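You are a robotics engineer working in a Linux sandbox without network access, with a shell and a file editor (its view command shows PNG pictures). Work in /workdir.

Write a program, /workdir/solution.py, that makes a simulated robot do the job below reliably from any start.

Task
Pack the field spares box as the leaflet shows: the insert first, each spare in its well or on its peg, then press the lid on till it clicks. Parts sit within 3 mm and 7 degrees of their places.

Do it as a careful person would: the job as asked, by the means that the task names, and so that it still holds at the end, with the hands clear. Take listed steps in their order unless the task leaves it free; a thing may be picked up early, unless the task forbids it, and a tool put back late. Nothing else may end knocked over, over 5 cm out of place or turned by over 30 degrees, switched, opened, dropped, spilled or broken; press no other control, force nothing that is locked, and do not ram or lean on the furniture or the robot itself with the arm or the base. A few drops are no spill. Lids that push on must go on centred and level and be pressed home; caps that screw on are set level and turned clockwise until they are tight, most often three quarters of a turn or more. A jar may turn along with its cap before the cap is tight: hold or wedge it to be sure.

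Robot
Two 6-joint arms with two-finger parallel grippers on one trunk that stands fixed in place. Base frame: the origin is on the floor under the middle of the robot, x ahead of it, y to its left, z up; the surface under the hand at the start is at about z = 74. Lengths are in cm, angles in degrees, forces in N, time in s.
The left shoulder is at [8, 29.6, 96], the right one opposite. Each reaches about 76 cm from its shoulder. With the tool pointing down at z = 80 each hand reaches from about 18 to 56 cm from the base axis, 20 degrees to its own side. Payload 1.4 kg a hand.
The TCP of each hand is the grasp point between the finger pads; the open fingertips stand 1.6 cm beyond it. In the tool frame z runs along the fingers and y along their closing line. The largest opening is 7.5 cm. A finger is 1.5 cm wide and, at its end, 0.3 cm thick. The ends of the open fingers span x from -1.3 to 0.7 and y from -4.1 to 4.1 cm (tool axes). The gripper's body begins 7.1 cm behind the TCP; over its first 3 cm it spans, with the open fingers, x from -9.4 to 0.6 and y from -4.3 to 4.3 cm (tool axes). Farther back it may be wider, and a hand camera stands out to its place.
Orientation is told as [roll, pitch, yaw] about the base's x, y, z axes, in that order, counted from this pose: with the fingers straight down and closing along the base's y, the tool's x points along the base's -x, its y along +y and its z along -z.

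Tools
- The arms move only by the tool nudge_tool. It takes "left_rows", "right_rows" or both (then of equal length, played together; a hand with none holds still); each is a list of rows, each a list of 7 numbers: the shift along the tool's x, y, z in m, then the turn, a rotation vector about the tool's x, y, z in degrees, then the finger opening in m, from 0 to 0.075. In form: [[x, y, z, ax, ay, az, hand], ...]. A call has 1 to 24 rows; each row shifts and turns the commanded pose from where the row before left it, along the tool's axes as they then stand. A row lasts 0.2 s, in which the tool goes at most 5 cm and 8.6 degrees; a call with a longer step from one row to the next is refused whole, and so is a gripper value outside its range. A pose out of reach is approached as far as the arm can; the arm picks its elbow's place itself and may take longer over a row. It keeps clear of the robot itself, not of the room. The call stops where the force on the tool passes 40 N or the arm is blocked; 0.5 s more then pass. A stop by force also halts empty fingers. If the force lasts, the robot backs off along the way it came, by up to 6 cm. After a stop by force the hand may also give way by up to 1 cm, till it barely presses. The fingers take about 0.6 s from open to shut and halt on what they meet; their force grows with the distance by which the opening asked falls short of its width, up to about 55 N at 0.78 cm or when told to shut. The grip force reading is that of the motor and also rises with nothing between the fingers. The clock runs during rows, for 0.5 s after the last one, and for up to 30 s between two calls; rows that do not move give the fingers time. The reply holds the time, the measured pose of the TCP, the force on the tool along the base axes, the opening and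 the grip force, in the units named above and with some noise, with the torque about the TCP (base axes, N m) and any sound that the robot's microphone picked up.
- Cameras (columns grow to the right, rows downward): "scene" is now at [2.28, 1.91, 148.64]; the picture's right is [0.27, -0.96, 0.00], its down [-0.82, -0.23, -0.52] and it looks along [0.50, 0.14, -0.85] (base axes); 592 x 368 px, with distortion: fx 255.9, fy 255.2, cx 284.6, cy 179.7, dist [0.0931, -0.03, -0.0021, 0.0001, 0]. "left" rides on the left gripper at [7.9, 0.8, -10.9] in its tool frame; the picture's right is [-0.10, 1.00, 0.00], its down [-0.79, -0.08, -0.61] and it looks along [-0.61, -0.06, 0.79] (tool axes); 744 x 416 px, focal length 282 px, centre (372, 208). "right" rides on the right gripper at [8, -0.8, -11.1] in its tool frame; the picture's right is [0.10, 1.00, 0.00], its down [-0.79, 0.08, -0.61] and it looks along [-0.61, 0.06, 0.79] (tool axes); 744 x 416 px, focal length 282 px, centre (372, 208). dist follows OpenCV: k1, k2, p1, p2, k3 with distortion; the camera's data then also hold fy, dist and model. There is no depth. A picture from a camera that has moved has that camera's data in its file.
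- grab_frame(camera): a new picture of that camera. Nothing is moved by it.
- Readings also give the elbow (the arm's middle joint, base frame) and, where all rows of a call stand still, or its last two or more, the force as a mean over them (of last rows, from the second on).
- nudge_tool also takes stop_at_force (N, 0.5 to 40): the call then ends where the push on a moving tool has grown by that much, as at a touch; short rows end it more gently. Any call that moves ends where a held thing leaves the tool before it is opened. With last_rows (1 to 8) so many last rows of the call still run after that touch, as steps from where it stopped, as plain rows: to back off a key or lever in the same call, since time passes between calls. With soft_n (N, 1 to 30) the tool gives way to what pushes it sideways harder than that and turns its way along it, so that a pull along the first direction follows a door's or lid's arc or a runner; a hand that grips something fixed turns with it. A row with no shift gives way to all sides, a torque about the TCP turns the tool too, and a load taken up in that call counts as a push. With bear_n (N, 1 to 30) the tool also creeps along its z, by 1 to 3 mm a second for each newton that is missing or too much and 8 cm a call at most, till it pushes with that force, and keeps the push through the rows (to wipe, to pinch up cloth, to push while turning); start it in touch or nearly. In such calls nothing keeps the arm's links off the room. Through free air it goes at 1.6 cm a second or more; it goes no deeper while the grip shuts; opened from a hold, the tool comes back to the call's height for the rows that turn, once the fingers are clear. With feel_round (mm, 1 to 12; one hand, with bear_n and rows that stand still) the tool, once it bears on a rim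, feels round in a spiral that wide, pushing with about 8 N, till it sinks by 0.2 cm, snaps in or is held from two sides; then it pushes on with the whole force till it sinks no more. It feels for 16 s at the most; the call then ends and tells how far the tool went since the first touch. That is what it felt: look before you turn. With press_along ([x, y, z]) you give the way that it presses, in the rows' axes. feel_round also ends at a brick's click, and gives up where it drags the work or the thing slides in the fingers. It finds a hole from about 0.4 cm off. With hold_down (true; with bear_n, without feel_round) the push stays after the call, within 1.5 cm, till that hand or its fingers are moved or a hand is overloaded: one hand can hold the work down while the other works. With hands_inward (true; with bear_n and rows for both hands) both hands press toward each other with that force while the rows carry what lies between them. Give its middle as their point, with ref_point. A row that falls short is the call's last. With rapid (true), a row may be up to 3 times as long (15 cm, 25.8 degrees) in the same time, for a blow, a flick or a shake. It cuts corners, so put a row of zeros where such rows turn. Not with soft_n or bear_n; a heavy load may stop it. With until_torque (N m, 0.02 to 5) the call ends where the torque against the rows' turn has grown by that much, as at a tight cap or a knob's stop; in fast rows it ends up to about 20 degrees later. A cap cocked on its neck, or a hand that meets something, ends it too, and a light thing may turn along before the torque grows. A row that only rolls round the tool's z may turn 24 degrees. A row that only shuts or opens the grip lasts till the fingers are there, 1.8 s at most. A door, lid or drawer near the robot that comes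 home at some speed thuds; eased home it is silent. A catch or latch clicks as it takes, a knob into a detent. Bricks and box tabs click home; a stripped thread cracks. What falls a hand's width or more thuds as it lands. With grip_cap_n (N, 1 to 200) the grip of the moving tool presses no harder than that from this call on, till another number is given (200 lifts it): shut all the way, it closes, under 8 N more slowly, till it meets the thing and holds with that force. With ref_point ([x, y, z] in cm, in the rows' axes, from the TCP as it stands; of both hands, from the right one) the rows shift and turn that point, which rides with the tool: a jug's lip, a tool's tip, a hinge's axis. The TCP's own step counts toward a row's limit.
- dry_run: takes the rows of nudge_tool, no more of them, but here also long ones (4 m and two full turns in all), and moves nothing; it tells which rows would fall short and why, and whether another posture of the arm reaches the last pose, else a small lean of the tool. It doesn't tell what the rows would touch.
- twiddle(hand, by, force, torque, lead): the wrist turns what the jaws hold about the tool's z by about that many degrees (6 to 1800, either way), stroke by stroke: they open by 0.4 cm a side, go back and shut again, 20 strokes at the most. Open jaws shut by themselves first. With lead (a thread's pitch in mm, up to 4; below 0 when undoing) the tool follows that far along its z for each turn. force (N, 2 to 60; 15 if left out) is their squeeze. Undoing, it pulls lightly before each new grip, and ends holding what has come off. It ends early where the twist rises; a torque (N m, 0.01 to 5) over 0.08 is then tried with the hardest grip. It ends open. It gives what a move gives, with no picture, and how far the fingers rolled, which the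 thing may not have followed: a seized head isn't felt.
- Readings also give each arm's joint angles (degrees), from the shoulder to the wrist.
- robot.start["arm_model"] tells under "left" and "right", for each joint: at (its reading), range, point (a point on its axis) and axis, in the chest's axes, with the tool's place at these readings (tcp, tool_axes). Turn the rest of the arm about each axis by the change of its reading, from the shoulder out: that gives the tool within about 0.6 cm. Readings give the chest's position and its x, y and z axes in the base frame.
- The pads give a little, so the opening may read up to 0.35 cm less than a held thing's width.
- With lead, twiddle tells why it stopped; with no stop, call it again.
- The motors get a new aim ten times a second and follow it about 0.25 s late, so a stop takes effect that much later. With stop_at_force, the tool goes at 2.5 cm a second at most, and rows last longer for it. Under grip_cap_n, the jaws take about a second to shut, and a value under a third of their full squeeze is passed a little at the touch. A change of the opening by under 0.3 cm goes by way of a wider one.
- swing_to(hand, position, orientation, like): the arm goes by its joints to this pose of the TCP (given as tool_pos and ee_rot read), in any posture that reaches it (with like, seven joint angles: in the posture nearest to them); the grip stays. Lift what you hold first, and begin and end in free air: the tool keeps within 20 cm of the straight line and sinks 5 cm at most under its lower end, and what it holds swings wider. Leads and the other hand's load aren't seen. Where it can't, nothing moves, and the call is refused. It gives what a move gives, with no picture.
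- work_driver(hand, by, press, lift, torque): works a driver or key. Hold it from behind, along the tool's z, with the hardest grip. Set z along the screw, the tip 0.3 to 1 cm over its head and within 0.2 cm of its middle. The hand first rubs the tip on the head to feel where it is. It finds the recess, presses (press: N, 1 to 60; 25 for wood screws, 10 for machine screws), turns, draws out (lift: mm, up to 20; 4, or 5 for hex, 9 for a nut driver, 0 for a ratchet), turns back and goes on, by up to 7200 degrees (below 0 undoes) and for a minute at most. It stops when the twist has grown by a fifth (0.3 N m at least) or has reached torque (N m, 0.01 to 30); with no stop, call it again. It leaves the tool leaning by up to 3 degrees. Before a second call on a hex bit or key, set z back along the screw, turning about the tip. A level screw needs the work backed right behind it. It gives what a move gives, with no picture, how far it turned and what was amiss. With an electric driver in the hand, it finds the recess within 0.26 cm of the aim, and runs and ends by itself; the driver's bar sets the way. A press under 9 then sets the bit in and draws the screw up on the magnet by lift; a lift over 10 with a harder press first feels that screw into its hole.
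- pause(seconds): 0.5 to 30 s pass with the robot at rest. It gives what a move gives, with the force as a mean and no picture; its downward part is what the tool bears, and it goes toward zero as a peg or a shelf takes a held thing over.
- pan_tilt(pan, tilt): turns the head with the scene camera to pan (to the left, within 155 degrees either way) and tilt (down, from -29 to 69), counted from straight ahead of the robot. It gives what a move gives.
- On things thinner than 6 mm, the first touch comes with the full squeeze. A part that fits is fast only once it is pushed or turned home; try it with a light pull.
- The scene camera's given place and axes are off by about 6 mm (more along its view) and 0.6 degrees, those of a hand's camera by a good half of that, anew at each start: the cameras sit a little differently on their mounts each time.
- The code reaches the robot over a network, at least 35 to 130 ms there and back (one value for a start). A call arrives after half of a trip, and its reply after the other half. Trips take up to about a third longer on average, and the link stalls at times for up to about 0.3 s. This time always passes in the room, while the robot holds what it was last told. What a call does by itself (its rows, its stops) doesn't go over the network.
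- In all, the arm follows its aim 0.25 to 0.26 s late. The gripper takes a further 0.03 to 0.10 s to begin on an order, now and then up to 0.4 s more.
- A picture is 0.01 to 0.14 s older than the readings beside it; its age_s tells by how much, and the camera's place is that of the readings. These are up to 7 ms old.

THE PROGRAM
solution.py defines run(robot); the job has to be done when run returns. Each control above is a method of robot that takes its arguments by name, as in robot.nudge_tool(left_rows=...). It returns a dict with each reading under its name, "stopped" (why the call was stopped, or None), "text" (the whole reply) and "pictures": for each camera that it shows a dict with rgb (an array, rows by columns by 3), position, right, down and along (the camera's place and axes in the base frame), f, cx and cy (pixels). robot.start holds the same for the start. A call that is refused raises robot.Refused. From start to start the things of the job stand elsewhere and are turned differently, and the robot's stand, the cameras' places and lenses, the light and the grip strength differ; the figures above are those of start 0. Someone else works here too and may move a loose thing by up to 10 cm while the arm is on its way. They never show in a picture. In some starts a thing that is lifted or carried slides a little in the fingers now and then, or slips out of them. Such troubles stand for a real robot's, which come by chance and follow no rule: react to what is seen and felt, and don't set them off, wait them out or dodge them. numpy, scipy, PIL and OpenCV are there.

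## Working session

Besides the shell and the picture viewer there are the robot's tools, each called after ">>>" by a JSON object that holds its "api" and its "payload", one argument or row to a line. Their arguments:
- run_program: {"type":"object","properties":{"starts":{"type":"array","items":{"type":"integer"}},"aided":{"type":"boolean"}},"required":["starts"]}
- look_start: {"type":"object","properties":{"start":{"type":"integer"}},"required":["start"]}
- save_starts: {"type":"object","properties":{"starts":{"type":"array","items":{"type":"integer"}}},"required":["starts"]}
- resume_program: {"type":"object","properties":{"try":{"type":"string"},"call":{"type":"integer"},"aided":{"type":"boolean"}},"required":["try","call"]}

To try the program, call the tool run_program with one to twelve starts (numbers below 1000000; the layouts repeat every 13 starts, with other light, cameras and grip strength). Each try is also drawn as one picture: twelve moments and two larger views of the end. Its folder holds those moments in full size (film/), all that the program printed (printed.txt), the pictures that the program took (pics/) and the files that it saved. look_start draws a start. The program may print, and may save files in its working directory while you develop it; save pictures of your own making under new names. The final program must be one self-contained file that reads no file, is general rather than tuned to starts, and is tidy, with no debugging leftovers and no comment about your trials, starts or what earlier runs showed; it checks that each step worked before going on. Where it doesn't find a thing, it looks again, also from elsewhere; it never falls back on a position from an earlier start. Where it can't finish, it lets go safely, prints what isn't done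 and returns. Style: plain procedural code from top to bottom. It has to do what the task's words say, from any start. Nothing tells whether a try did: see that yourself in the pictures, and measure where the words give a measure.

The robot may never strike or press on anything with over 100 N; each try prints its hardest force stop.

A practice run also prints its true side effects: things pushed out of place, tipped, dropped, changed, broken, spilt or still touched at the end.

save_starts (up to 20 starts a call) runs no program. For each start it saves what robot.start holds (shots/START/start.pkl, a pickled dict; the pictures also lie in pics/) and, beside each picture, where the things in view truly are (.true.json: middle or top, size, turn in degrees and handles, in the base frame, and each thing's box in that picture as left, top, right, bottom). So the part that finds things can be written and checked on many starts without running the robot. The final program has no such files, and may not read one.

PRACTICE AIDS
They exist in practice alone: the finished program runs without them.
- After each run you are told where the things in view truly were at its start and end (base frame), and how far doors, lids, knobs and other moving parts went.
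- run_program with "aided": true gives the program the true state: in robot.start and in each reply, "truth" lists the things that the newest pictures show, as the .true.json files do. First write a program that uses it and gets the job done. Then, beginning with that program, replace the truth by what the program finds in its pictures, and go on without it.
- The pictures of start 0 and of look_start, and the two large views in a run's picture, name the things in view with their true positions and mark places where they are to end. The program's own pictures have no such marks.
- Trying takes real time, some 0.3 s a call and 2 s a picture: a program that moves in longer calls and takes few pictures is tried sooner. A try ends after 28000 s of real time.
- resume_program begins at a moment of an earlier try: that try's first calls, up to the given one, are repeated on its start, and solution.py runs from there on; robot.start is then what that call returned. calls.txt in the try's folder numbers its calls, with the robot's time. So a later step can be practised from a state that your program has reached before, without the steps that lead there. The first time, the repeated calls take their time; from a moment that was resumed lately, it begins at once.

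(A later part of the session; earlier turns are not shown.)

```bash
cd /workdir; ls; ls src tools runs; wc -l src/*.py; cat runs/011_start12/printed.txt | head -150
```

```text
ex1.py
ex2.py
ex3.py
ex4.py
ex5.py
ex6.py
ex7.py
ex8.py
pics
runs
shots
solution.py
src
start0
tools
view
runs:
002_start1
003_start1
004_start1
005_start1
005_start5
006_start1
006_start5
007_start5
008_start1
009_start1
010_start0
010_start10
010_start11
010_start12
010_start14
010_start2
010_start3
010_start4
010_start6
010_start7
010_start8
010_start9
011_start12
011_start4

src:
a_geometry.py
b_models.py
c_filter.py
d_vision.py
e_seeing.py
g_motion.py
h_plan.py
j_handle.py

tools:
G.json
an5.py
ba.py
ba_ins.py
dev.py
edge.py
errfit.py
errfit2.py
exlib.py
kin.py
kin0.py
layouts.pkl
lib.py
mk.sh
plan_test.py
rect.py
sheet.py
  116 src/a_geometry.py
  226 src/b_models.py
  129 src/c_filter.py
  197 src/d_vision.py
   94 src/e_seeing.py
  183 src/g_motion.py
  138 src/h_plan.py
   83 src/j_handle.py
 1166 total
[6 11s] look scene box:79/2 lid:99/1 ins:89/0 ree:99/0 pot:89/0 oil:87/0 fil:68/0 fil:68/0 pri:85/0 spr:79/1 nut:59/0 nut:57/0
[9 19s] look right rig:80/5 box:79/3 lid:79/2 ins:69/0 ree:68/1 pot:89/2 oil:69/1 fil:68/2 fil:57/0 spr:58/1 nut:59/5 nut:49/3
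[11 22s] look right rig:80/3 box:69/2 ree:89/1 pot:89/2 oil:79/1 pri:87/1 spr:89/2 nut:69/14
[15 34s] look left lef:80/5 box:99/7 lid:89/4 ins:89/7 ree:86/6 oil:89/0 fil:79/2 fil:79/6 pri:98/0 nut:59/7 nut:59/3
[17 38s] look left lef:80/3 box:79/5 lid:89/5 ree:76/17 pot:98/0 oil:79/12 pri:88/8 nut:49/3
[19 41s] look left lef:80/2 box:89/5 lid:89/10 ins:99/0 ree:86/4 pot:99/16 fil:89/8 fil:89/3 spr:99/5
[19 41s] CHECKPOINT boot
[19 41s] ===== insert left 8 0.33893945051787194
[21 44s] look left lef:70/2 box:89/3 lid:85/7 ins:99/1 ree:88/4 fil:79/2 fil:89/2 spr:109/1
[25 49s] look left lef:70/2 box:88/10 lid:86/6 ins:89/3 fil:89/3
[29 52s] look left lef:70/1 box:69/4 ins:89/1
[29 52s] grasp err [-0.07 -0.05  0.02 -0.16  0.11  0.41] true [50.4, 51.1] z74.4 yaw-90.0 tilt0 | est [50.54 51.16 74.39] yaw-90.0 tilt0.1
[30 54s] width 3.36 3.3 57.1
[32 55s] look left box:78/4 ins:89/1 fil:79/21
[32 55s] in hand change [ 0.06  0.01  0.02 -0.2  -0.06 -0.17] true [49.4, 50.6] z76.1 yaw-90.0 tilt3 | est [49.56 50.78 76.64] yaw-90.3 tilt3.1
[33 57s] CHECKPOINT held
[35 60s] look left lid?!:79/36 ins:89/0 pot?!:30/5 spr?!:46/6
[37 63s] look left lid:99/6 ins:89/0 pot?!:20/17 spr:99/0
[37 63s]    line 0 [-13.67  -1.37] h 1.24 [-0.65 -0.03  0.38] lag [ 0.48  0.9  -0.47 -1.29 -1.31 -0.43]
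[38 64s]    line 1 [-4.47 -1.88] h -0.04 [-1.61  0.1  -0.38] lag [-0.53 -0.19  0.53  0.02 -0.23 -1.12]
[39 65s]    line 2 [ 2.56 -0.15] h 0.56 [ 0.17 -0.04 -0.35] lag [-0.48 -2.9   2.81 -3.18 -0.27  0.16]
[40 66s]    line 3 [4.59 0.69] h 0.55 [ 0.68 -0.14 -0.09] lag [ 0.15 -3.01  2.56 -2.79 -0.23  1.28]
[41 66s]    line 4 [ 5.62 -0.53] h 0.45 [ 0.79 -0.06 -0.01] lag [ 0.46 -1.23  2.25 -0.76 -0.38 -0.17]
[42 67s]    line 5 [ 5.03 -0.96] h 0.44 [ 0.69 -0.07 -0.12] lag [-0.05 -0.95  2.72 -0.86 -0.23  0.11]
[43 68s]    line 6 [ 4.89 -0.74] h 0.43 [ 0.6  -0.08 -0.04] lag [-0.51 -1.28  3.7  -1.22 -0.25  0.01]
[44 69s]    line 7 [4.18 0.16] h 0.35 [ 0.62 -0.08  0.05] lag [-0.45 -0.22  1.7   0.09 -0.26  0.05]
[45 70s]    line 8 [1.26 0.5 ] h 0.10 [ 0.08 -0.1   0.05] lag [ 0.56 -0.23  0.79 -0.06 -0.19  0.08]
[46 70s]    line 9 [1.5  0.26] h 0.15 [ 0.15 -0.19  0.04] lag [ 0.62 -3.09  1.83 -1.01 -0.17  0.06]
[47 71s]    line 10 [0.98 0.28] h 0.15 [ 0.16 -0.18  0.04] lag [ 0.64 -3.18  1.52 -0.62 -0.27  0.04]
[48 72s]    line 11 [-1.1   0.42] h 0.13 [-0.06 -0.08  0.05] lag [ 0.64 -2.89  0.6  -0.52 -0.34  0.02]
[50 73s] look left box?!:20/7 lid:99/5 ins:89/0 pot?!:20/16 spr:99/3
[50 73s]   after look [-1.47  0.32  0.  ] False
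[50 73s]    line 0 [-1.47  0.32] h 0.31 [ 0.22 -0.16 -0.03] lag [ 0.7  -2.95 -0.25 -0.96 -0.18  0.15]
[51 74s]    line 1 [-0.77 -0.36] h 0.35 [ 0.11 -0.15 -0.05] lag [ 0.61 -2.15  1.12 -1.9  -0.26  0.  ]
[52 75s]    line 2 [-0.33 -0.33] h 0.37 [ 0.14 -0.15 -0.08] lag [-0.5  -1.57  0.13 -1.15 -0.26  0.08]
[53 75s] look left box?!:20/10 lid:89/4 ins:89/0 pot?!:30/14 spr:99/5
[53 75s]   after look [-1.36 -0.05  0.  ] True
[53 75s]    line 0 [-1.36 -0.05] h 0.34 [ 0.2  -0.15 -0.02] lag [-0.48 -1.09 -0.81 -0.61 -0.28  0.06]
[54 77s]    line 1 [-0.41  0.88] h 0.36 [ 0.24 -0.17  0.17] lag [ 0.19 -1.78  0.38 -1.36 -0.25 -0.02]
[55 78s]    line 2 [-0.92  0.28] h 0.38 [ 0.25 -0.17  0.05] lag [ 0.64 -1.07 -0.77 -0.68 -0.26  0.09]
[56 79s]    line 3 [-0.04  0.3 ] h 0.39 [ 0.23 -0.17  0.05] lag [ 0.67 -1.94  0.33 -1.55 -0.26  0.06]
[57 79s] look left box?!:20/6 lid:89/9 ins:89/0 pot?!:20/15 spr:99/7
[57 79s]   after look [-1.03  0.29  0.  ] True
[57 79s] CHECKPOINT hover
[58 81s] DIP insert -0.01 [-0.66 -1.49] lag [ 0.12  0.98  0.65 -1.16 -0.26  0.04] [-2.1, 0.4, 1.0]
[59 81s] look left box?!:10/2 lid:89/8 ins:89/0 pot?!:20/19 spr:99/7
[59 81s]    seen [-0.82 -1.45  0.06 -0.18 -0.18  0.  ] true [54.3, 26.2] z79.7 yaw-89.0 tilt0 | est [54.35 26.27 79.81] yaw-88.7 tilt0.3
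[60 83s]    line 0 [-0.95 -0.04] h 0.07 [-0.44 -0.14  0.01] lag [-0.01 -0.53 -0.28  1.59 -0.29 -0.04]
[61 84s]    line 1 [-1.97  0.09] h 0.09 [-0.86 -0.1  -0.07] lag [ 0.09 -4.03  1.07 -2.1  -0.24  0.14]
[62 84s]    line 2 [-1.11 -0.98] h 0.23 [-0.44 -0.21 -0.13] lag [ 0.64 -2.97 -0.09 -0.38 -0.19  0.02]
[63 85s]    line 3 [ 0.77 -1.48] h 0.41 [-0.2  -0.19 -0.16] lag [-0.68 -2.46  2.21 -2.22 -0.31  0.03]
[64 86s]    line 4 [1.12 0.12] h 0.46 [-0.09 -0.2   0.04] lag [-0.61 -1.23  1.28 -0.83 -0.26  0.04]
[65 87s]    line 5 [1.37 0.29] h 0.45 [-0.11 -0.2  -0.04] lag [ 0.68 -1.58  2.08 -1.18 -0.25  0.14]
[66 88s]    line 6 [0.58 0.12] h 0.40 [-0.14 -0.21 -0.03] lag [ 0.7  -0.54  0.45 -0.05 -0.25  0.02]
[67 89s]    line 7 [0.13 0.9 ] h 0.37 [-0.18 -0.2   0.05] lag [ 0.12 -0.95  0.57 -0.51 -0.26  0.06]
[68 89s]    line 8 [ 0.5  -0.33] h 0.37 [-0.26 -0.3  -0.04] lag [ 0.71 -1.96  1.57 -1.63 -0.15  0.03]
[69 90s]    line 9 [0.73 0.06] h 0.41 [-0.22 -0.19  0.05] lag [-0.65 -1.5   1.34 -1.15 -0.39 -0.02]
[70 91s]    line 10 [ 0.96 -0.12] h 0.40 [-0.21 -0.2   0.01] lag [ 0.02 -1.42  1.61 -0.98 -0.25  0.07]
[71 92s]    line 11 [0.88 0.36] h 0.47 [ 0.07 -0.2   0.03] lag [ 0.07 -0.36  0.07  0.13 -0.29  0.07]
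[73 93s] look left box?!:20/7 lid:89/10 ins:89/0 pot?!:20/13 spr:99/6
[73 93s]   after look [-1.67  0.3   0.  ] False
[73 93s]    line 0 [-1.67  0.3 ] h 0.35 [-0.26 -0.19  0.04] lag [ 0.73 -1.    0.46 -0.62 -0.23  0.1 ]
[74 94s]    line 1 [-1.42  0.07] h 0.26 [-0.51 -0.17 -0.01] lag [ 0.01 -2.11  0.67 -1.72 -0.25  0.08]
[75 95s]    line 2 [-1.12  0.28] h 0.36 [-0.17 -0.18  0.12] lag [ 0.06 -0.55 -1.88 -0.07 -0.29 -0.05]
[76 96s]    line 3 [-1.11 -0.33] h 0.38 [-0.29 -0.17  0.05] lag [ 0.66 -1.83  0.07 -1.57 -0.26  0.05]
[77 97s]    line 4 [-0.48  1.04] h 0.38 [-0.25 -0.18  0.22] lag [-0.53 -1.59  0.07 -1.16 -0.26  0.05]
[78 97s]    line 5 [-1.38  0.95] h 0.20 [-0.8  -0.18  0.14] lag [ 0.79 -2.06  0.7  -1.74 -0.19  0.12]
[79 98s]    line 6 [ 1.17 -0.74] h 0.43 [-0.22 -0.26 -0.07] lag [ 0.7  -3.73  1.35 -1.6  -0.23  0.09]
[80 99s]    line 7 [ 0.35 -0.51] h 0.43 [-0.1  -0.17  0.02] lag [-0.64 -0.05 -0.87  0.44 -0.37 -0.04]
[81 100s]    line 8 [-1.15  0.76] h 0.17 [-0.9  -0.07  0.12] lag [-0.56 -2.29  2.16 -2.02 -0.28  0.08]
[82 100s]    line 9 [ 0.55 -0.17] h 0.31 [-0.31 -0.17 -0.07] lag [ 0.71 -2.67 -1.08 -0.24 -0.21  0.15]
[83 101s]    line 10 [-1.26 -1.15] h 0.24 [-0.23 -0.3  -0.04] lag [-0.    0.75 -2.55  1.21 -0.15 -0.07]
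[84 102s]    line 11 [0.68 0.  ] h 0.44 [ 0.16 -0.36  0.06] lag [-0.56 -1.71  0.49 -1.49 -0.24  0.1 ]
[86 103s] look left box?!:20/5 lid:99/3 ins:89/0 pot?!:30/14 spr:99/0
[86 103s]   after look [-0.92  1.18  0.  ] False
[86 103s]    line 0 [-0.92  1.18] h 0.42 [ 0.19 -0.33  0.29] lag [ 0.19 -0.34 -0.71 -0.07 -0.26  0.03]
[87 105s]    line 1 [ 0.51 -0.94] h 0.47 [ 0.21 -0.27 -0.01] lag [ 0.71  0.76 -0.97  1.48  1.03  0.1 ]
[88 106s]    line 2 [ 0.01 -0.83] h 0.45 [ 0.18 -0.25  0.07] lag [-0.66 -0.69 -0.21 -0.35 -0.19 -0.02]
[89 106s]    line 3 [ 0.17 -0.71] h 0.45 [ 0.12 -0.24  0.05] lag [-0.72 -1.31  0.21 -1.01 -0.16  0.08]
[90 107s]    line 4 [ 0.66 -0.71] h 0.45 [ 0.12 -0.24  0.05] lag [-0.78 -1.38  0.65 -1.02 -0.16  0.05]
[91 108s]    line 5 [2.11 0.98] h 0.57 [ 0.46 -0.35  0.23] lag [-0.61 -1.13  1.08 -0.72 -0.09  0.09]
[92 109s]    line 6 [0.23 0.48] h 0.45 [ 0.09 -0.36  0.17] lag [ 0.78 -0.56  0.29 -0.31 -0.12  0.05]
[93 110s]    line 7 [ 0.46 -0.82] h 0.45 [ 0.16 -0.34 -0.04] lag [ 0.67 -1.04  0.49 -0.64 -0.17  0.1 ]
[94 110s]    line 8 [0.41 0.01] h 0.43 [ 0.18 -0.35  0.14] lag [-0.63 -0.83  0.2  -0.45 -0.17 -0.03]
[95 110s] look left box?!:20/7 lid:89/3 ins:89/0 pot?!:20/12 spr:99/8
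[95 110s]   after look [-0.74  0.43  0.  ] True
[95 110s] CHECKPOINT hover
[96 113s] DIP insert -0.03 [-1.15 -0.94] lag [ 0.1   1.41 -0.07 -0.85 -0.18 -0.04] [-1.9, 0.1, 1.5]
[97 113s] look left box?!:20/8 lid:89/0 ins:89/0 pot?!:30/18 spr:99/1
[97 113s]    seen [-1.37 -0.94  0.03 -0.27 -0.31  0.26] true [54.3, 26.4] z79.7 yaw-88.0 tilt0 | est [54.4  26.32 79.78] yaw-88.5 tilt0.4
[98 114s]    line 0 [-4.59  2.25] h -0.21 [-1.79 -0.22  0.32] lag [ 0.12 -0.62 -0.51  1.02 -0.1   0.09]
[99 115s]    line 1 [ 6.83 -1.76] h 0.41 [ 1.13 -0.35 -0.09] lag [ 0.64 -3.59  1.06 -2.3   1.22  0.03]
[100 116s]    line 2 [11.49 -2.69] h 1.12 [ 3.16 -0.53 -0.18] lag [-0.75 -1.92 -0.36  1.99 -0.09  0.06]
[101 117s]    line 3 [2.97 0.24] h 0.82 [ 1.03 -0.39  0.16] lag [-0.55  1.17 -0.24  2.01 -0.    0.  ]
[102 118s]    line 4 [-0.   -0.87] h 0.62 [ 0.06 -0.28 -0.09] lag [ 0.66  0.76  0.76  1.21 -0.06  0.15]
[103 119s]    line 5 [ 0.11 -0.4 ] h 0.55 [ 0.02 -0.27  0.09] lag [-0.63 -0.8  -0.42 -0.36 -0.09 -0.07]
[104 119s] look left box?!:20/8 lid:79/12 ins:89/0 pot?!:30/10 spr:99/16
[104 119s]   after look [-1.97  0.04  0.  ] True
[104 119s]    line 0 [-1.97  0.04] h 0.53 [-0.14 -0.28  0.09] lag [-0.59 -0.5  -0.99 -0.09 -0.11 -0.02]
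[105 120s]    line 1 [-1.73  0.4 ] h 0.51 [-0.17 -0.31  0.08] lag [ 0.07 -1.06 -0.38 -0.72 -0.03  0.11]
[106 121s]    line 2 [-1.45 -0.14] h 0.51 [-0.18 -0.31  0.14] lag [ 0.64 -1.11 -0.39 -0.79 -0.08 -0.07]
[107 122s]    line 3 [-0.37  1.48] h 0.54 [-0.08 -0.3   0.28] lag [-0.47 -1.38  0.27 -1.03 -0.07  0.1 ]
[108 123s]    line 4 [1.96 0.65] h 0.80 [ 0.53 -0.39  0.21] lag [ 0.75 -1.39  1.44 -1.08 -0.03  0.04]
[109 124s]    line 5 [ 0.82 -0.75] h 0.65 [ 0.07 -0.29  0.03] lag [ 0.63  0.38  1.12 -1.14 -0.11  0.06]
[110 124s]    line 6 [-2.1   0.08] h -0.02 [-1.62 -0.1   0.11] lag [-0.52 -3.52  3.92 -3.12 -0.09  0.04]
[111 125s]    line 7 [5.59 0.2 ] h 1.14 [ 1.73 -0.55  0.16] lag [ 0.88 -2.22  1.73 -1.93  0.07  0.07]
[112 126s]    line 8 [ 2.97 -2.42] h 1.35 [ 1.98 -0.51 -0.24] lag [ 0.71  0.   -1.21  1.69  1.49  0.11]
[113 127s]    line 9 [ 2.35 -1.12] h 1.04 [ 1.06 -0.12 -0.12] lag [-0.61  0.57  1.06  1.13  1.45  0.  ]
[114 128s]    line 10 [ 1.21 -0.26] h 0.66 [ 0.38 -0.1  -0.02] lag [-0.59  0.49  1.34 -0.53  0.11  0.05]
[115 128s]    line 11 [1.01 0.46] h 0.37 [-0.08 -0.1   0.13] lag [ 0.17 -1.27  2.2  -0.85  0.11  0.  ]
[117 129s] look left box?!:20/8 lid:89/6 ins:89/0 pot?!:30/13 spr:99/5
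[117 129s]   after look [-0.79  0.08  0.  ] False
[117 129s]    line 0 [-0.79  0.08] h 0.39 [ 0.03 -0.11  0.03] lag [0.72 0.23 0.33 0.51 0.03 0.15]
[118 131s]    line 1 [-0.56  0.47] h 0.33 [-0.1  -0.14  0.08] lag [ 0.14 -1.09  0.38 -0.85  0.11  0.06]
[119 131s]    line 2 [ 0.57 -0.31] h 0.38 [-0.05 -0.12 -0.  ] lag [ 0.71 -1.7   1.92 -1.55  0.05  0.04]
[120 132s]    line 3 [0.76 1.35] h 0.34 [-0.26 -0.02  0.27] lag [-0.46 -1.56  3.4  -1.45 -0.02 -0.05]
[121 133s]    line 4 [1.6  0.81] h 0.53 [ 0.15 -0.13  0.07] lag [ 0.84 -0.36  2.06 -0.18  0.16  0.21]
[122 134s]    line 5 [ 1.79 -0.62] h 0.59 [ 0.42 -0.12 -0.01] lag [ 0.75  0.25  0.87  0.59  0.03 -0.04]
[123 135s]    line 6 [ 1.87 -0.69] h 0.63 [ 0.4  -0.11  0.04] lag [-0.55 -0.98  2.89 -0.86  0.06  0.  ]
[124 136s]    line 7 [0.18 0.69] h 0.35 [-0.08 -0.03  0.14] lag [-0.47  0.2   0.32  0.57  0.04  0.08]
[125 136s]    line 8 [-1.48  0.7 ] h 0.26 [-0.24 -0.14  0.06] lag [ 0.88  0.57 -1.06  0.82  0.22  0.14]
[126 137s]    line 9 [-1.56 -0.26] h 0.25 [-0.22 -0.11 -0.02] lag [ 0.81 -0.52 -0.87 -0.26  0.04  0.02]
[127 138s]    line 10 [-1.15 -0.24] h 0.25 [-0.28 -0.01  0.04] lag [-0.56 -1.24  0.09 -1.08 -0.04 -0.03]
[128 139s]    line 11 [-0.42  1.85] h 0.35 [ 0.01 -0.13  0.28] lag [-0.3  -0.23 -1.06  0.05  0.17  0.08]
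[130 140s] look left box?!:10/5 lid:79/12 ins:89/0 pot?!:20/13 spr:48/3
[130 140s]   after look [-0.98  1.06  0.  ] False
[130 140s] CHECKPOINT hover
[131 142s] DIP insert -0.13 [0.06 0.2 ] lag [ 0.16  1.19  0.91 -0.53  0.06 -0.06] [-2.6, 0.8, 1.4]
[132 142s] look left box?!:20/7 lid:89/10 ins:89/0 pot?!:20/12 spr:109/1
[132 142s]    seen [-0.42 -0.03  0.14 -0.28 -0.04  0.14] true [54.2, 26.3] z79.7 yaw-89.0 tilt0 | est [54.5  26.23 79.89] yaw-88.6 tilt0.2
[133 144s]    line 0 [-4.95  0.04] h -0.25 [-2.12  0.19  0.06] lag [ 0.17 -0.85 -0.23  0.84  0.03  0.03]
[134 145s]    line 1 [ 5.04 -0.7 ] h 1.34 [ 2.31 -0.68  0.15] lag [-0.19  0.72 -1.86  0.75  0.49  0.01]
[135 146s]    line 2 [-0.95 -1.28] h 0.67 [ 0.45 -0.01 -0.09] lag [ 0.74  2.15 -2.84  2.72  1.4   0.07]
[136 147s]    line 3 [-3.52 -1.65] h 0.50 [-0.03  0.13 -0.23] lag [-0.48  0.48 -2.53  0.6  -0.03  0.1 ]
[137 148s]    line 4 [-4.38 -0.6 ] h 0.38 [-0.26  0.11 -0.02] lag [-0.52  0.12 -2.98  0.4   0.08 -0.03]
[138 148s]    line 5 [-3.83  0.05] h 0.41 [-0.06  0.12  0.07] lag [-0.54  0.05 -3.23  0.36  0.02  0.03]
[139 149s]    line 6 [-1.47  0.84] h 0.69 [0.39 0.02 0.16] lag [-0.43 -1.03 -0.87 -0.99  0.1   0.08]
[140 150s]    line 7 [-1.62  0.27] h 0.70 [ 0.44  0.03 -0.01] lag [ 0.78  0.08 -2.5   0.33  0.05  0.15]
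[141 151s]    line 8 [-1.2   0.15] h 0.70 [ 0.46  0.02 -0.02] lag [ 0.15  1.31 -2.09 -0.14  0.05  0.05]
[142 152s]    line 9 [ 0.57 -0.42] h 0.67 [ 0.34  0.03 -0.04] lag [ 0.12 -1.84  1.05 -1.76  0.05  0.02]
[143 152s]    line 10 [2.89 0.49] h 1.10 [ 1.25 -0.06  0.06] lag [-0.37  0.24  1.2   0.24  0.06  0.07]
[144 153s]    line 11 [-0.18  0.11] h 0.04 [-0.43 -0.11 -0.04] lag [0.87 1.28 0.02 0.64 0.28 0.13]
[146 154s] look left box?!:10/11 lid:99/4 ins:89/0 pot?!:30/12 spr:99/7
[146 154s]   after look [0.46 0.87 0.  ] False
[146 154s]    line 0 [0.46 0.87] h 0.05 [-0.25 -0.19  0.09] lag [ 0.34 -2.18 -1.01 -0.22  0.05 -0.04]
[147 156s]    line 1 [ 2.54 -0.43] h 0.55 [ 0.91 -0.34 -0.03] lag [ 0.84 -1.15 -0.47  1.2   0.09  0.04]
[148 157s]    line 2 [-3.41 -1.2 ] h -0.01 [-1.45 -0.05 -0.18] lag [ 0.75 -0.07  0.45  0.03  0.02  0.07]
[149 157s]    line 3 [-0.53 -0.53] h 0.19 [-0.43 -0.13  0.01] lag [-0.38 -1.47 -0.23 -1.47  0.02 -0.04]
[150 158s]    line 4 [1.02 0.79] h 0.21 [-0.22 -0.13  0.12] lag [-0.29 -2.16  0.25 -0.51  0.03  0.09]
[151 159s]    line 5 [ 1.13 -0.18] h 0.48 [ 0.39 -0.23 -0.01] lag [ 0.78  0.96 -2.21  1.32  0.1   0.08]
```

```bash
cd /workdir; cat src/a_geometry.py src/b_models.py src/c_filter.py
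```

```text
"""Pack the field spares box: the insert, the nine spares, then the lid.

Lengths are in cm and joint angles in degrees; poses are 4 x 4 matrices.
Outline models of the things are fitted to every picture. A Kalman filter joins
the fits into one estimate of the things, the cameras and the arms' errors.
"""
import functools

import cv2
import numpy as np
from scipy.spatial import ConvexHull
from scipy.spatial.transform import Rotation

# ---------------------------------------------------------------- geometry

TABLE = 74.0
TRAY_FLOOR = 0.4
SIDE = {'left': 1, 'right': -1}
DOWN = np.diag([-1.0, 1.0, -1.0, 1.0])
JOINT_LOW = np.array([-148, -88, 2, -88, 2, -118])
JOINT_HIGH = np.array([173, 118, 175, 88, 178, 118])
UPPER_ARM, FOREARM, FOREARM_BEND = 26.4, np.hypot(24.5, 6), np.arctan2(6, 24.5)


def unit(v):
    return v / (np.linalg.norm(v, axis=-1, keepdims=True) + 1e-12)


def shift(x=0.0, y=0.0, z=0.0):
    pose = np.eye(4)
    pose[:3, 3] = x, y, z
    return pose


def turn(axis, degrees):
    return as_pose(np.r_[0, 0, 0, np.eye(3)['xyz'.index(axis)] * np.radians(degrees)])


def as_pose(step):
    """The pose for a shift and a rotation vector (radians)."""
    pose = shift(*step[:3])
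    pose[:3, :3] = cv2.Rodrigues(np.array(step[3:], float))[0]
    return pose


def as_step(pose):
    return np.r_[pose[:3, 3], Rotation.from_matrix(pose[:3, :3]).as_rotvec()]


def inverse(pose):
    back = np.eye(4)
    back[:3, :3] = pose[:3, :3].T
    back[:3, 3] = -pose[:3, 3] @ pose[:3, :3]
    return back


def carry(pose, points):
    return points @ pose[:3, :3].T + pose[:3, 3]


def adjoint(pose):
    """Turns a small step in a pose's own axes into a twist in its parent's."""
    matrix = np.zeros((6, 6))
    matrix[:3, :3] = matrix[3:, 3:] = pose[:3, :3]
    matrix[:3, 3:] = np.cross(pose[:3, 3], pose[:3, :3].T).T
    return matrix


def heading(pose):
    return np.degrees(np.arctan2(pose[1, 0], pose[0, 0]))


def lean(pose):
    return np.degrees(np.arccos(np.clip(pose[2, 2], -1, 1)))


def tool_pose(position, yaw, tilt, roll=0.0):
    """Fingers down, leaning by tilt toward yaw, with the camera on the near side."""
    return shift(*position) @ turn('z', yaw) @ turn('y', -tilt) @ DOWN @ turn('z', roll)


def arm_chain(hand, joints):
    """The tool's pose, and each joint's axis and a point on it."""
    side = SIDE[hand]
    axes = np.array([[0, 0, -side], [0, 1, 0], [0, 1, 0], [0, 1, 0], [side, 0, 0], [0, 0, side]], float)
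    links = [(6, 30 * side, 96), (2, 0, 0), (0, 0, UPPER_ARM), (24.5, 0, 6), (0, 0, -7.4), (0, 0, 0)]
    angles = np.radians(joints - np.array([0, 0, 90, 90, 90, 0]))
    pose, points = np.eye(4), np.zeros((6, 3))
    for j in range(6):
        pose = pose @ as_pose(np.r_[links[j], axes[j] * angles[j]])
        axes[j], points[j] = pose[:3, :3] @ axes[j], pose[:3, 3]
    return pose @ shift(-4.4, 0, -16.63) @ DOWN, axes, points


def joints_for(hand, poses):
    """Joint angles for one tool pose or an array of them; NaN beyond the arm's length."""
    side = SIDE[hand]
    x_axis, y_axis, z_axis, place = (poses[..., :3, k] for k in range(4))
    wrist = place - 16.63 * z_axis - 4.4 * x_axis - [6, 30 * side, 96]
    azimuth = np.arctan2(wrist[..., 1], wrist[..., 0])
    cos, sin = np.cos(azimuth), np.sin(azimuth)
    out_z = cos * z_axis[..., 0] + sin * z_axis[..., 1]
    across_x, across_y, across_z = (cos * a[..., 1] - sin * a[..., 0] for a in (x_axis, y_axis, z_axis))
    pitch = np.arctan2(-out_z, -z_axis[..., 2])
    out = np.hypot(wrist[..., 0], wrist[..., 1]) - 2 + 7.4 * np.sin(pitch)
    up = wrist[..., 2] + 7.4 * np.cos(pitch)
    fold = (out ** 2 + up ** 2 - UPPER_ARM ** 2 - FOREARM ** 2) / (2 * UPPER_ARM * FOREARM)
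    bend = np.arccos(np.where(np.abs(fold) < 1, fold, np.nan))
    shoulder = np.arctan2(out, up) - np.arctan2(FOREARM * np.sin(bend), UPPER_ARM + FOREARM * np.cos(bend))
    elbow = bend + FOREARM_BEND
    return np.degrees(np.stack([
        -side * azimuth, shoulder, elbow, np.pi + pitch - shoulder - elbow,
        np.pi / 2 + side * np.arcsin(np.clip(across_z, -1, 1)),
        side * np.arctan2(-across_x, across_y)], axis=-1))


# ---------------------------------------------------------------- models
# A model has creases (points with their direction), skin (points with their
# normal, colour and whether the surface is curved) and convex solids (planes).

ANY, ORANGE, RED, YELLOW, GREEN, BLUE, TEAL, PALE, DARK, GREY = range(10)
# Hue, half its range, then the ranges of saturation and brightness, for each colour from ORANGE on.
COLOURS = [(17, 11, 0.5, 1, 0.35, 1), (3, 10, 0.55, 1, 0.2, 1), (49, 9, 0.5, 1, 0.45, 1), (118, 30, 0.15, 1, 0.2, 1),
           (222, 20, 0.2, 1, 0.25, 1), (178, 28, 0.15, 1, 0.15, 1), (0, 180, 0, 0.42, 0.35, 1),
           (0, 180, 0, 1, 0, 0.24), (0, 180, 0, 0.27, 0, 1)]
BOX = dict(length=20.95, width=12.55, height=5.75, wall=0.27, floor=0.18)
INSERT = dict(length=20.12, width=11.73, top=1.42, peg=2.72, rib=(0, -0.3, 3.28, 0.88, 3.92))
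LID = dict(length=21.0, width=12.65, plug=0.6, top=0.8, handle=(0, 0, 5.75, 1.05, 2.55))
# Each spare's seat in the leaflet's order: kind, x and y on the insert, radius of the well or peg.
SEATS = [
    ('pot', 7.2, 2.8, 1.84), ('oil', -1.8, 3.4, 1.34), ('reel', -7.0, 2.6, 2.14),
    ('primer', -0.4, -3.6, 1.14), ('filter', -8.0, -3.4, 0.78), ('filter', -4.6, -3.4, 0.78),
    ('nut', 4.0, -3.4, 0.39), ('nut', 7.8, -3.4, 0.39), ('sprocket', 2.6, 3.4, 0.72)]
ON_PEG = ('nut', 'sprocket')
# Turned shapes from the foot up: radius, height, and the colour up to the next point.
PROFILES = {
    'pot': [(1.8, 0, PALE), (1.8, 2.2, GREEN), (1.8, 3.1, GREEN), (0, 3.1, ANY)],
    'oil': [(1.27, 0, RED), (1.27, 2.6, RED), (1.18, 2.85, RED), (0.88, 3.0, PALE), (0.88, 3.92, PALE), (0, 3.92, ANY)],
    'reel': [(2.1, 0, BLUE), (2.1, 0.31, PALE), (2.1, 2.73, BLUE), (2.1, 3.01, BLUE), (0, 3.01, ANY)],
    'primer': [(1.08, 0, DARK), (1.08, 1.27, ANY), (0.99, 1.27, YELLOW), (0.99, 2.25, YELLOW), (0.87, 2.64, YELLOW),
               (0.64, 2.92, YELLOW), (0.29, 3.07, YELLOW), (0, 3.11, ANY)],
    'filter': [(0.74, 0, DARK), (0.74, 0.35, PALE), (0.74, 2.4, DARK), (0.74, 2.86, GREY), (0.23, 2.86, ANY),
               (0.23, 3.63, ANY), (0, 3.63, ANY)],
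    'sprocket': [(1.65, 0, DARK), (1.65, 1.24, GREY), (0.75, 1.24, DARK), (0, 1.24, ANY)]}
NUT = dict(flats=1.63, height=1.57, hole=0.42)
# A finger from its tip back: z, its two edges along x, and its thickness.
FINGER = [(1.55, -0.43, 0.72, 0.24), (-1.05, -2.4, 0.72, 0.67), (-4.4, -4.8, 0.72, 2.0), (-7.1, -7.0, 0.72, 2.1)]
OPEN = 7.5


def new_model():
    return dict(creases=[], skin=[], solids=[])


def spread(start, end, step):
    """Evenly spaced points between two ends."""
    count = max(1, round(np.linalg.norm(np.subtract(end, start)) / step))
    return start + np.outer((np.arange(count) + 0.5) / count, np.subtract(end, start))


def circle(count):
    angle = np.arange(count) * 2 * np.pi / count
    return np.c_[np.cos(angle), np.sin(angle), np.zeros(count)]


def rectangle(x, y, length, width, z):
    return np.array([[x + a * length / 2, y + b * width / 2, z] for a, b in ((1, 1), (-1, 1), (-1, -1), (1, -1))])


def add_line(model, start, end, step):
    points = spread(start, end, step)
    model['creases'].append(np.c_[points, np.tile(unit(np.subtract(end, start)), (len(points), 1))])


def add_outline(model, corners, step):
    for start, end in zip(corners, np.roll(corners, -1, axis=0)):
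        add_line(model, start, end, step)


def add_circle(model, centre, radius):
    ring = circle(int(np.clip(radius * 24, 12, 36)))
    model['creases'].append(np.c_[centre + radius * ring, np.cross([0, 0, 1], ring)])


def add_skin(model, points, normals, colour, curved=False):
    ones = np.ones((len(points), 1))
    model['skin'].append(np.c_[points, ones * normals, ones * colour, ones * curved])


def add_face(model, corners, colour, step):
    """Colour samples on a rectangle whose corners run anticlockwise seen from outside."""
    along, across = corners[1] - corners[0], corners[3] - corners[0]
    points = spread(corners[0], corners[1], step)[:, None] + spread(np.zeros(3), across, step)
    add_skin(model, points.reshape(-1, 3), unit(np.cross(along, across)), colour)


def add_solid(model, corners):
    model['solids'].append(np.unique(ConvexHull(corners).equations.round(6), axis=0))
    model.setdefault('corners', []).append(corners)


def add_prism(model, foot, height, colour, step):
    top = foot + [0, 0, height]
    add_solid(model, np.r_[foot, top])
    add_outline(model, foot, step)
    add_outline(model, top, step)
    for k in range(len(foot)):
        add_line(model, foot[k], top[k], step)
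        add_face(model, np.array([foot[k - 1], foot[k], top[k], top[k - 1]]), colour, 3 * step)


def add_turned(model, profile, x=0.0, y=0.0):
    ring, last = circle(36), None
    for (r0, z0, colour), (r1, z1, _) in zip(profile, profile[1:]):
        slope = unit(np.array([z1 - z0, r0 - r1]))
        if last is None or colour != last[1] or slope @ last[0] < 0.8:
            add_circle(model, [x, y, z0], r0)
        last = slope, colour
        for r, z in spread((r0, z0), (r1, z1), 0.25):
            add_skin(model, [x, y, z] + r * ring, slope[0] * ring + [0, 0, slope[1]], colour, slope[0] > 0.1)
        if z1 > z0:
            add_solid(model, np.r_[[x, y, z0] + r0 * ring[::3], [x, y, z1] + r1 * ring[::3]])


def finished(model, symmetry):
    """Packs a model into arrays. It looks the same after a turn by symmetry degrees (0: any turn)."""
    planes = np.tile([0.0, 0.0, 0.0, -1.0], (len(model['solids']), max(map(len, model['solids'])), 1))
    for k, solid in enumerate(model['solids']):
        planes[k, :len(solid)] = solid
    corners = np.vstack(model['corners'])
    low, high = corners.min(0), corners.max(0)
    middle = (low + high) / 2
    return dict(creases=np.vstack(model['creases']), skin=np.vstack(model['skin'] or [np.zeros((0, 8))]),
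                planes=planes, size=high - low, middle=middle, symmetry=symmetry,
                radius=np.linalg.norm(corners - middle, axis=1).max())


def box_model():
    model = new_model()
    length, width, height, wall, floor = BOX.values()
    outer = rectangle(0, 0, length, width, 0)
    inner = rectangle(0, 0, length - 2 * wall, width - 2 * wall, floor)
    outer_top, inner_top = outer + [0, 0, height], inner + [0, 0, height - floor]
    for outline in (outer, outer_top, inner_top, inner):
        add_outline(model, outline, 0.5)
    for k in range(4):
        add_line(model, outer[k], outer_top[k], 0.5)
        add_solid(model, np.array([c[j] for c in (outer, outer_top, inner_top, inner) for j in (k - 1, k)]))
        add_face(model, np.array([inner[k], inner[k - 1], inner_top[k - 1], inner_top[k]]), ORANGE, 2)
        if k % 2 == 0:
            add_face(model, np.array([outer[k - 1], outer[k], outer_top[k], outer_top[k - 1]]), ORANGE, 2)
    add_face(model, inner, ORANGE, 2)
    return finished(model, 180)


def insert_model():
    model = new_model()
    length, width, top = INSERT['length'], INSERT['width'], INSERT['top']
    add_prism(model, rectangle(0, 0, length, width, 0), top, DARK, 0.5)
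    add_face(model, rectangle(0, 0, length, width, top), GREY, 1.5)
    add_prism(model, rectangle(*INSERT['rib'][:4], top), INSERT['rib'][4] - top, DARK, 0.4)
    for kind, x, y, radius in SEATS:
        if kind in ON_PEG:
            add_turned(model, [(radius, top, ANY), (radius, INSERT['peg'], ANY), (0, INSERT['peg'], ANY)], x, y)
        else:
            add_circle(model, [x, y, top], radius)
    return finished(model, 360)


def lid_model():
    model = new_model()
    length, width, plug, top = LID['length'], LID['width'], LID['plug'], LID['top']
    add_prism(model, rectangle(0, 0, length, width, plug), top - plug, ORANGE, 0.5)
    add_face(model, rectangle(0, 0, length, width, top), ORANGE, 1.5)
    add_solid(model, np.vstack([rectangle(0, 0, length - 2 * BOX['wall'], width - 2 * BOX['wall'], z) for z in (0, plug)]))
    add_prism(model, rectangle(*LID['handle'][:4], top), LID['handle'][4] - top, DARK, 0.3)
    return finished(model, 180)


def tray_model(length, width, rings=()):
    model = new_model()
    outer = rectangle(0, 0, length, width, 0)
    inner = rectangle(0, 0, length - 1, width - 1, TRAY_FLOOR)
    outer_top, inner_top = outer + [0, 0, 1.2], inner + [0, 0, 1.2 - TRAY_FLOOR]
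    for outline in (outer, outer_top - [0, 0, 0.1], inner):
        add_outline(model, outline, 0.7)
    for k in range(4):
        add_solid(model, np.array([c[j] for c in (outer, outer_top, inner_top, inner) for j in (k - 1, k)]))
        add_skin(model, spread(inner_top[k - 1], inner_top[k], 1.5) * [1.02, 1.02, 1], [0, 0, 1], TEAL)
    add_solid(model, np.r_[inner, inner - [0, 0, TRAY_FLOOR]])
    for x, y in rings:
        add_turned(model, [(1.1, TRAY_FLOOR, ANY), (1.1, 1.2, ANY), (0, 1.2, ANY)], x, y)
    if rings:
        add_face(model, inner, TEAL, 3)
    return finished(model, 360 if rings else 180)


def nut_model():
    model = new_model()
    flats, height, hole = NUT.values()
    add_prism(model, circle(6) * flats / np.sqrt(3), height, ANY, 0.2)
    add_circle(model, [0, 0, height], hole)
    add_skin(model, circle(12) * (hole + flats / 2) / 2 + [0, 0, height], [0, 0, 1], GREY)
    add_skin(model, circle(6) * hole / 3 + [0, 0, height], [0, 0, 1], DARK)
    return finished(model, 60)


def turned_model(profile):
    model = new_model()
    add_turned(model, profile)
    return finished(model, 0)


def finger_sections(opening, side):
    return np.array([[[x, side * (opening / 2 + y), z] for x, y in ((back, 0), (front, 0), (front, thick), (back, thick))]
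                     for z, back, front, thick in FINGER])


def gripper_model(opening):
    model = new_model()
    for side in (1, -1):
        sections = finger_sections(opening, side)
        add_outline(model, sections[0], 0.15)
        for k in range(len(sections) - 1):
            add_solid(model, sections[k:k + 2].reshape(-1, 3))
            if k < 2:
                add_line(model, sections[k, 0], sections[k + 1, 0], 0.2)
                add_line(model, sections[k, 2], sections[k + 1, 2], 0.2)
    add_solid(model, np.r_[rectangle(-4.4, 0, 10, 11, -6.6), rectangle(-4.4, 0, 10, 11, -14)])
    return finished(model, 360)


def all_models():
    models = {kind: turned_model(profile) for kind, profile in PROFILES.items()}
    models.update(box=box_model(), insert=insert_model(), lid=lid_model(), nut=nut_model())
    models['lid tray'] = tray_model(23.7, 28.7)
    models['picking tray'] = tray_model(21.7, 21.7, [(-7.25, -7.25), (-2.35, -7.25)])
    return models


MODELS = all_models()

# ---------------------------------------------------------------- the estimate
# Frames hang on one another: a thing on the room, on the box or on a hand; a
# hand on its arm's foot; a camera on its hand. Each has six error states, and
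# each arm eleven more: joint offsets, flex under its weight and gear play.

ARM_SPREAD = np.r_[1, 1, 1, 3, 3, 4, [0.3] * 4, [0.05] * 6]
ARM_USUAL = np.r_[[0.0] * 6, 0.2, 0.3, 0.35, 0.5, 0.18, 0.07, 0.05, 0.07, 0.13, 0.1]
WOBBLE = np.r_[[0.04] * 3, np.radians([0.12] * 3)]
STATES = 200
FRAMES, ARMS, STATE = {}, {}, {}


def sigmas(across, up, tilt, yaw):
    return np.r_[across, across, up, np.radians([tilt, tilt, yaw])]


def set_frame(name, parent, pose, covariance, **more):
    """Places a frame anew, forgetting what was known of it."""
    if name not in FRAMES:
        first = 2 * len(ARM_SPREAD) + 6 * len(FRAMES)
        FRAMES[name] = dict(states=slice(first, first + 6))
    FRAMES[name].update(more, parent=parent, pose=pose)
    own = FRAMES[name]['states']
    STATE['cov'][own] = STATE['cov'][:, own] = 0
    STATE['cov'][own, own] = covariance if np.ndim(covariance) == 2 else np.diag(np.square(covariance))


def loosen(name, spread_by):
    own = FRAMES[name]['states']
    STATE['cov'][own, own] += np.diag(np.square(spread_by))


def rehang(name, parent):
    """Hangs a frame on another parent without moving it or losing what is known."""
    pose, slope = between(parent, name)
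    change = np.eye(STATES)
    change[FRAMES[name]['states']] = slope
    STATE['cov'] = change @ STATE['cov'] @ change.T
    FRAMES[name].update(parent=parent, pose=pose)


def joint_errors(hand, joints, lag):
    """How each of an arm's eleven states adds to its joint angles."""
    tool, axes, points = arm_chain(hand, joints)
    weight_at = carry(tool, np.array([2.0, 0, -11]))
    lever = np.einsum('ij,ij->i', axes, np.cross(weight_at - points, [0, 0, -1])) / [1, 40, 25, 10, 10, 1]
    return np.c_[np.eye(6), np.diag(lever)[:, 1:5], -np.diag(np.r_[np.clip(lag[0] / 0.3, -1, 1), lag[1:]])]


def note_joints(hand, joints):
    """Takes in a reading. The part of the arm's error that follows no rule fades as it moves."""
    arm, own = ARMS[hand], FRAMES[hand]['states']
    kept = np.exp(-np.linalg.norm(joints - arm['joints']) / 25)
    STATE['cov'][own] *= kept
    STATE['cov'][:, own] *= kept
    loosen(hand, WOBBLE * np.sqrt(1 - kept ** 2))
    FRAMES[hand]['pose'] = as_pose(kept * as_step(FRAMES[hand]['pose']))
    arm.update(joints=joints, effect=joint_errors(hand, joints, arm['command'] - joints), chain=None)


def locate(name):
    """A frame's pose in the room, and its twist for a change of each state."""
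    if name is None:
        return np.eye(4), np.zeros((6, STATES))
    frame = FRAMES[name]
    pose, slope = locate(frame['parent'])
    if name in ARMS:
        arm = ARMS[name]
        if arm['chain'] is None:
            tool, axes, points = arm_chain(name, arm['joints'] + arm['effect'] @ arm['errors'])
            arm['chain'] = tool, np.radians(np.c_[np.cross(points, axes), axes].T) @ arm['effect']
        slope[:, arm['states']] = adjoint(pose) @ arm['chain'][1]
        pose = pose @ arm['chain'][0]
    pose = pose @ frame['pose']
    slope[:, frame['states']] = adjoint(pose)
    return pose, slope


def where(name):
    return locate(name)[0]


def between(first, second):
    """The second frame as seen from the first, and its step for a change of each state."""
    (pose_a, slope_a), (pose_b, slope_b) = locate(first), locate(second)
    return inverse(pose_a) @ pose_b, adjoint(inverse(pose_b)) @ (slope_b - slope_a)


def learn(slope, information, pull):
    """Kalman update by a measurement of one relative pose, given in information form."""
    cov = STATE['cov']
    gain = cov @ slope.T @ np.linalg.inv(information @ slope @ cov @ slope.T + np.eye(6))
    change = gain @ pull
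    cov = cov - gain @ information @ slope @ cov
    STATE['cov'] = (cov + cov.T) / 2
    for frame in FRAMES.values():
        frame['pose'] = frame['pose'] @ as_pose(change[frame['states']])
    for arm in ARMS.values():
        arm.update(errors=arm['errors'] + change[arm['states']], chain=None)


def read_tool(reply, hand):
    pose = shift(*reply[hand + '_tool_pos'])
    pose[:3, :3] = Rotation.from_euler('xyz', reply[hand + '_ee_rot'], degrees=True).as_matrix()
    return pose @ DOWN


def read_camera(picture):
    pose = shift(*picture['position'])
    pose[:3, :3] = Rotation.from_matrix(np.transpose([picture['right'], picture['down'], picture['along']])).as_matrix()
    return pose


def begin_estimate(start):
    FRAMES.clear()
    STATE.update(cov=np.zeros((STATES, STATES)), random=np.random.default_rng(0))
    for k, hand in enumerate(SIDE):
        tool = read_tool(start, hand)
        joints, own = joints_for(hand, tool), slice(k * len(ARM_SPREAD), (k + 1) * len(ARM_SPREAD))
        mount = inverse(tool) @ read_camera(start['pictures'][hand])
        ARMS[hand] = dict(states=own, errors=ARM_USUAL.copy(), joints=joints, command=joints, mount=mount)
        STATE['cov'][own, own] = np.diag(ARM_SPREAD ** 2)
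        spread_at_foot = adjoint(shift(6, 30 * SIDE[hand], 96)) * sigmas(0.5, 0.5, 0.4, 0.2)
        set_frame(hand + ' foot', None, np.eye(4), spread_at_foot @ spread_at_foot.T)
        set_frame(hand, hand + ' foot', np.eye(4), WOBBLE, model=gripper_model(start[hand + '_grip_width']))
        set_frame(hand + ' camera', hand, mount, sigmas(0.25, 0.6, 0.35, 0.35))
        note_joints(hand, joints)
```

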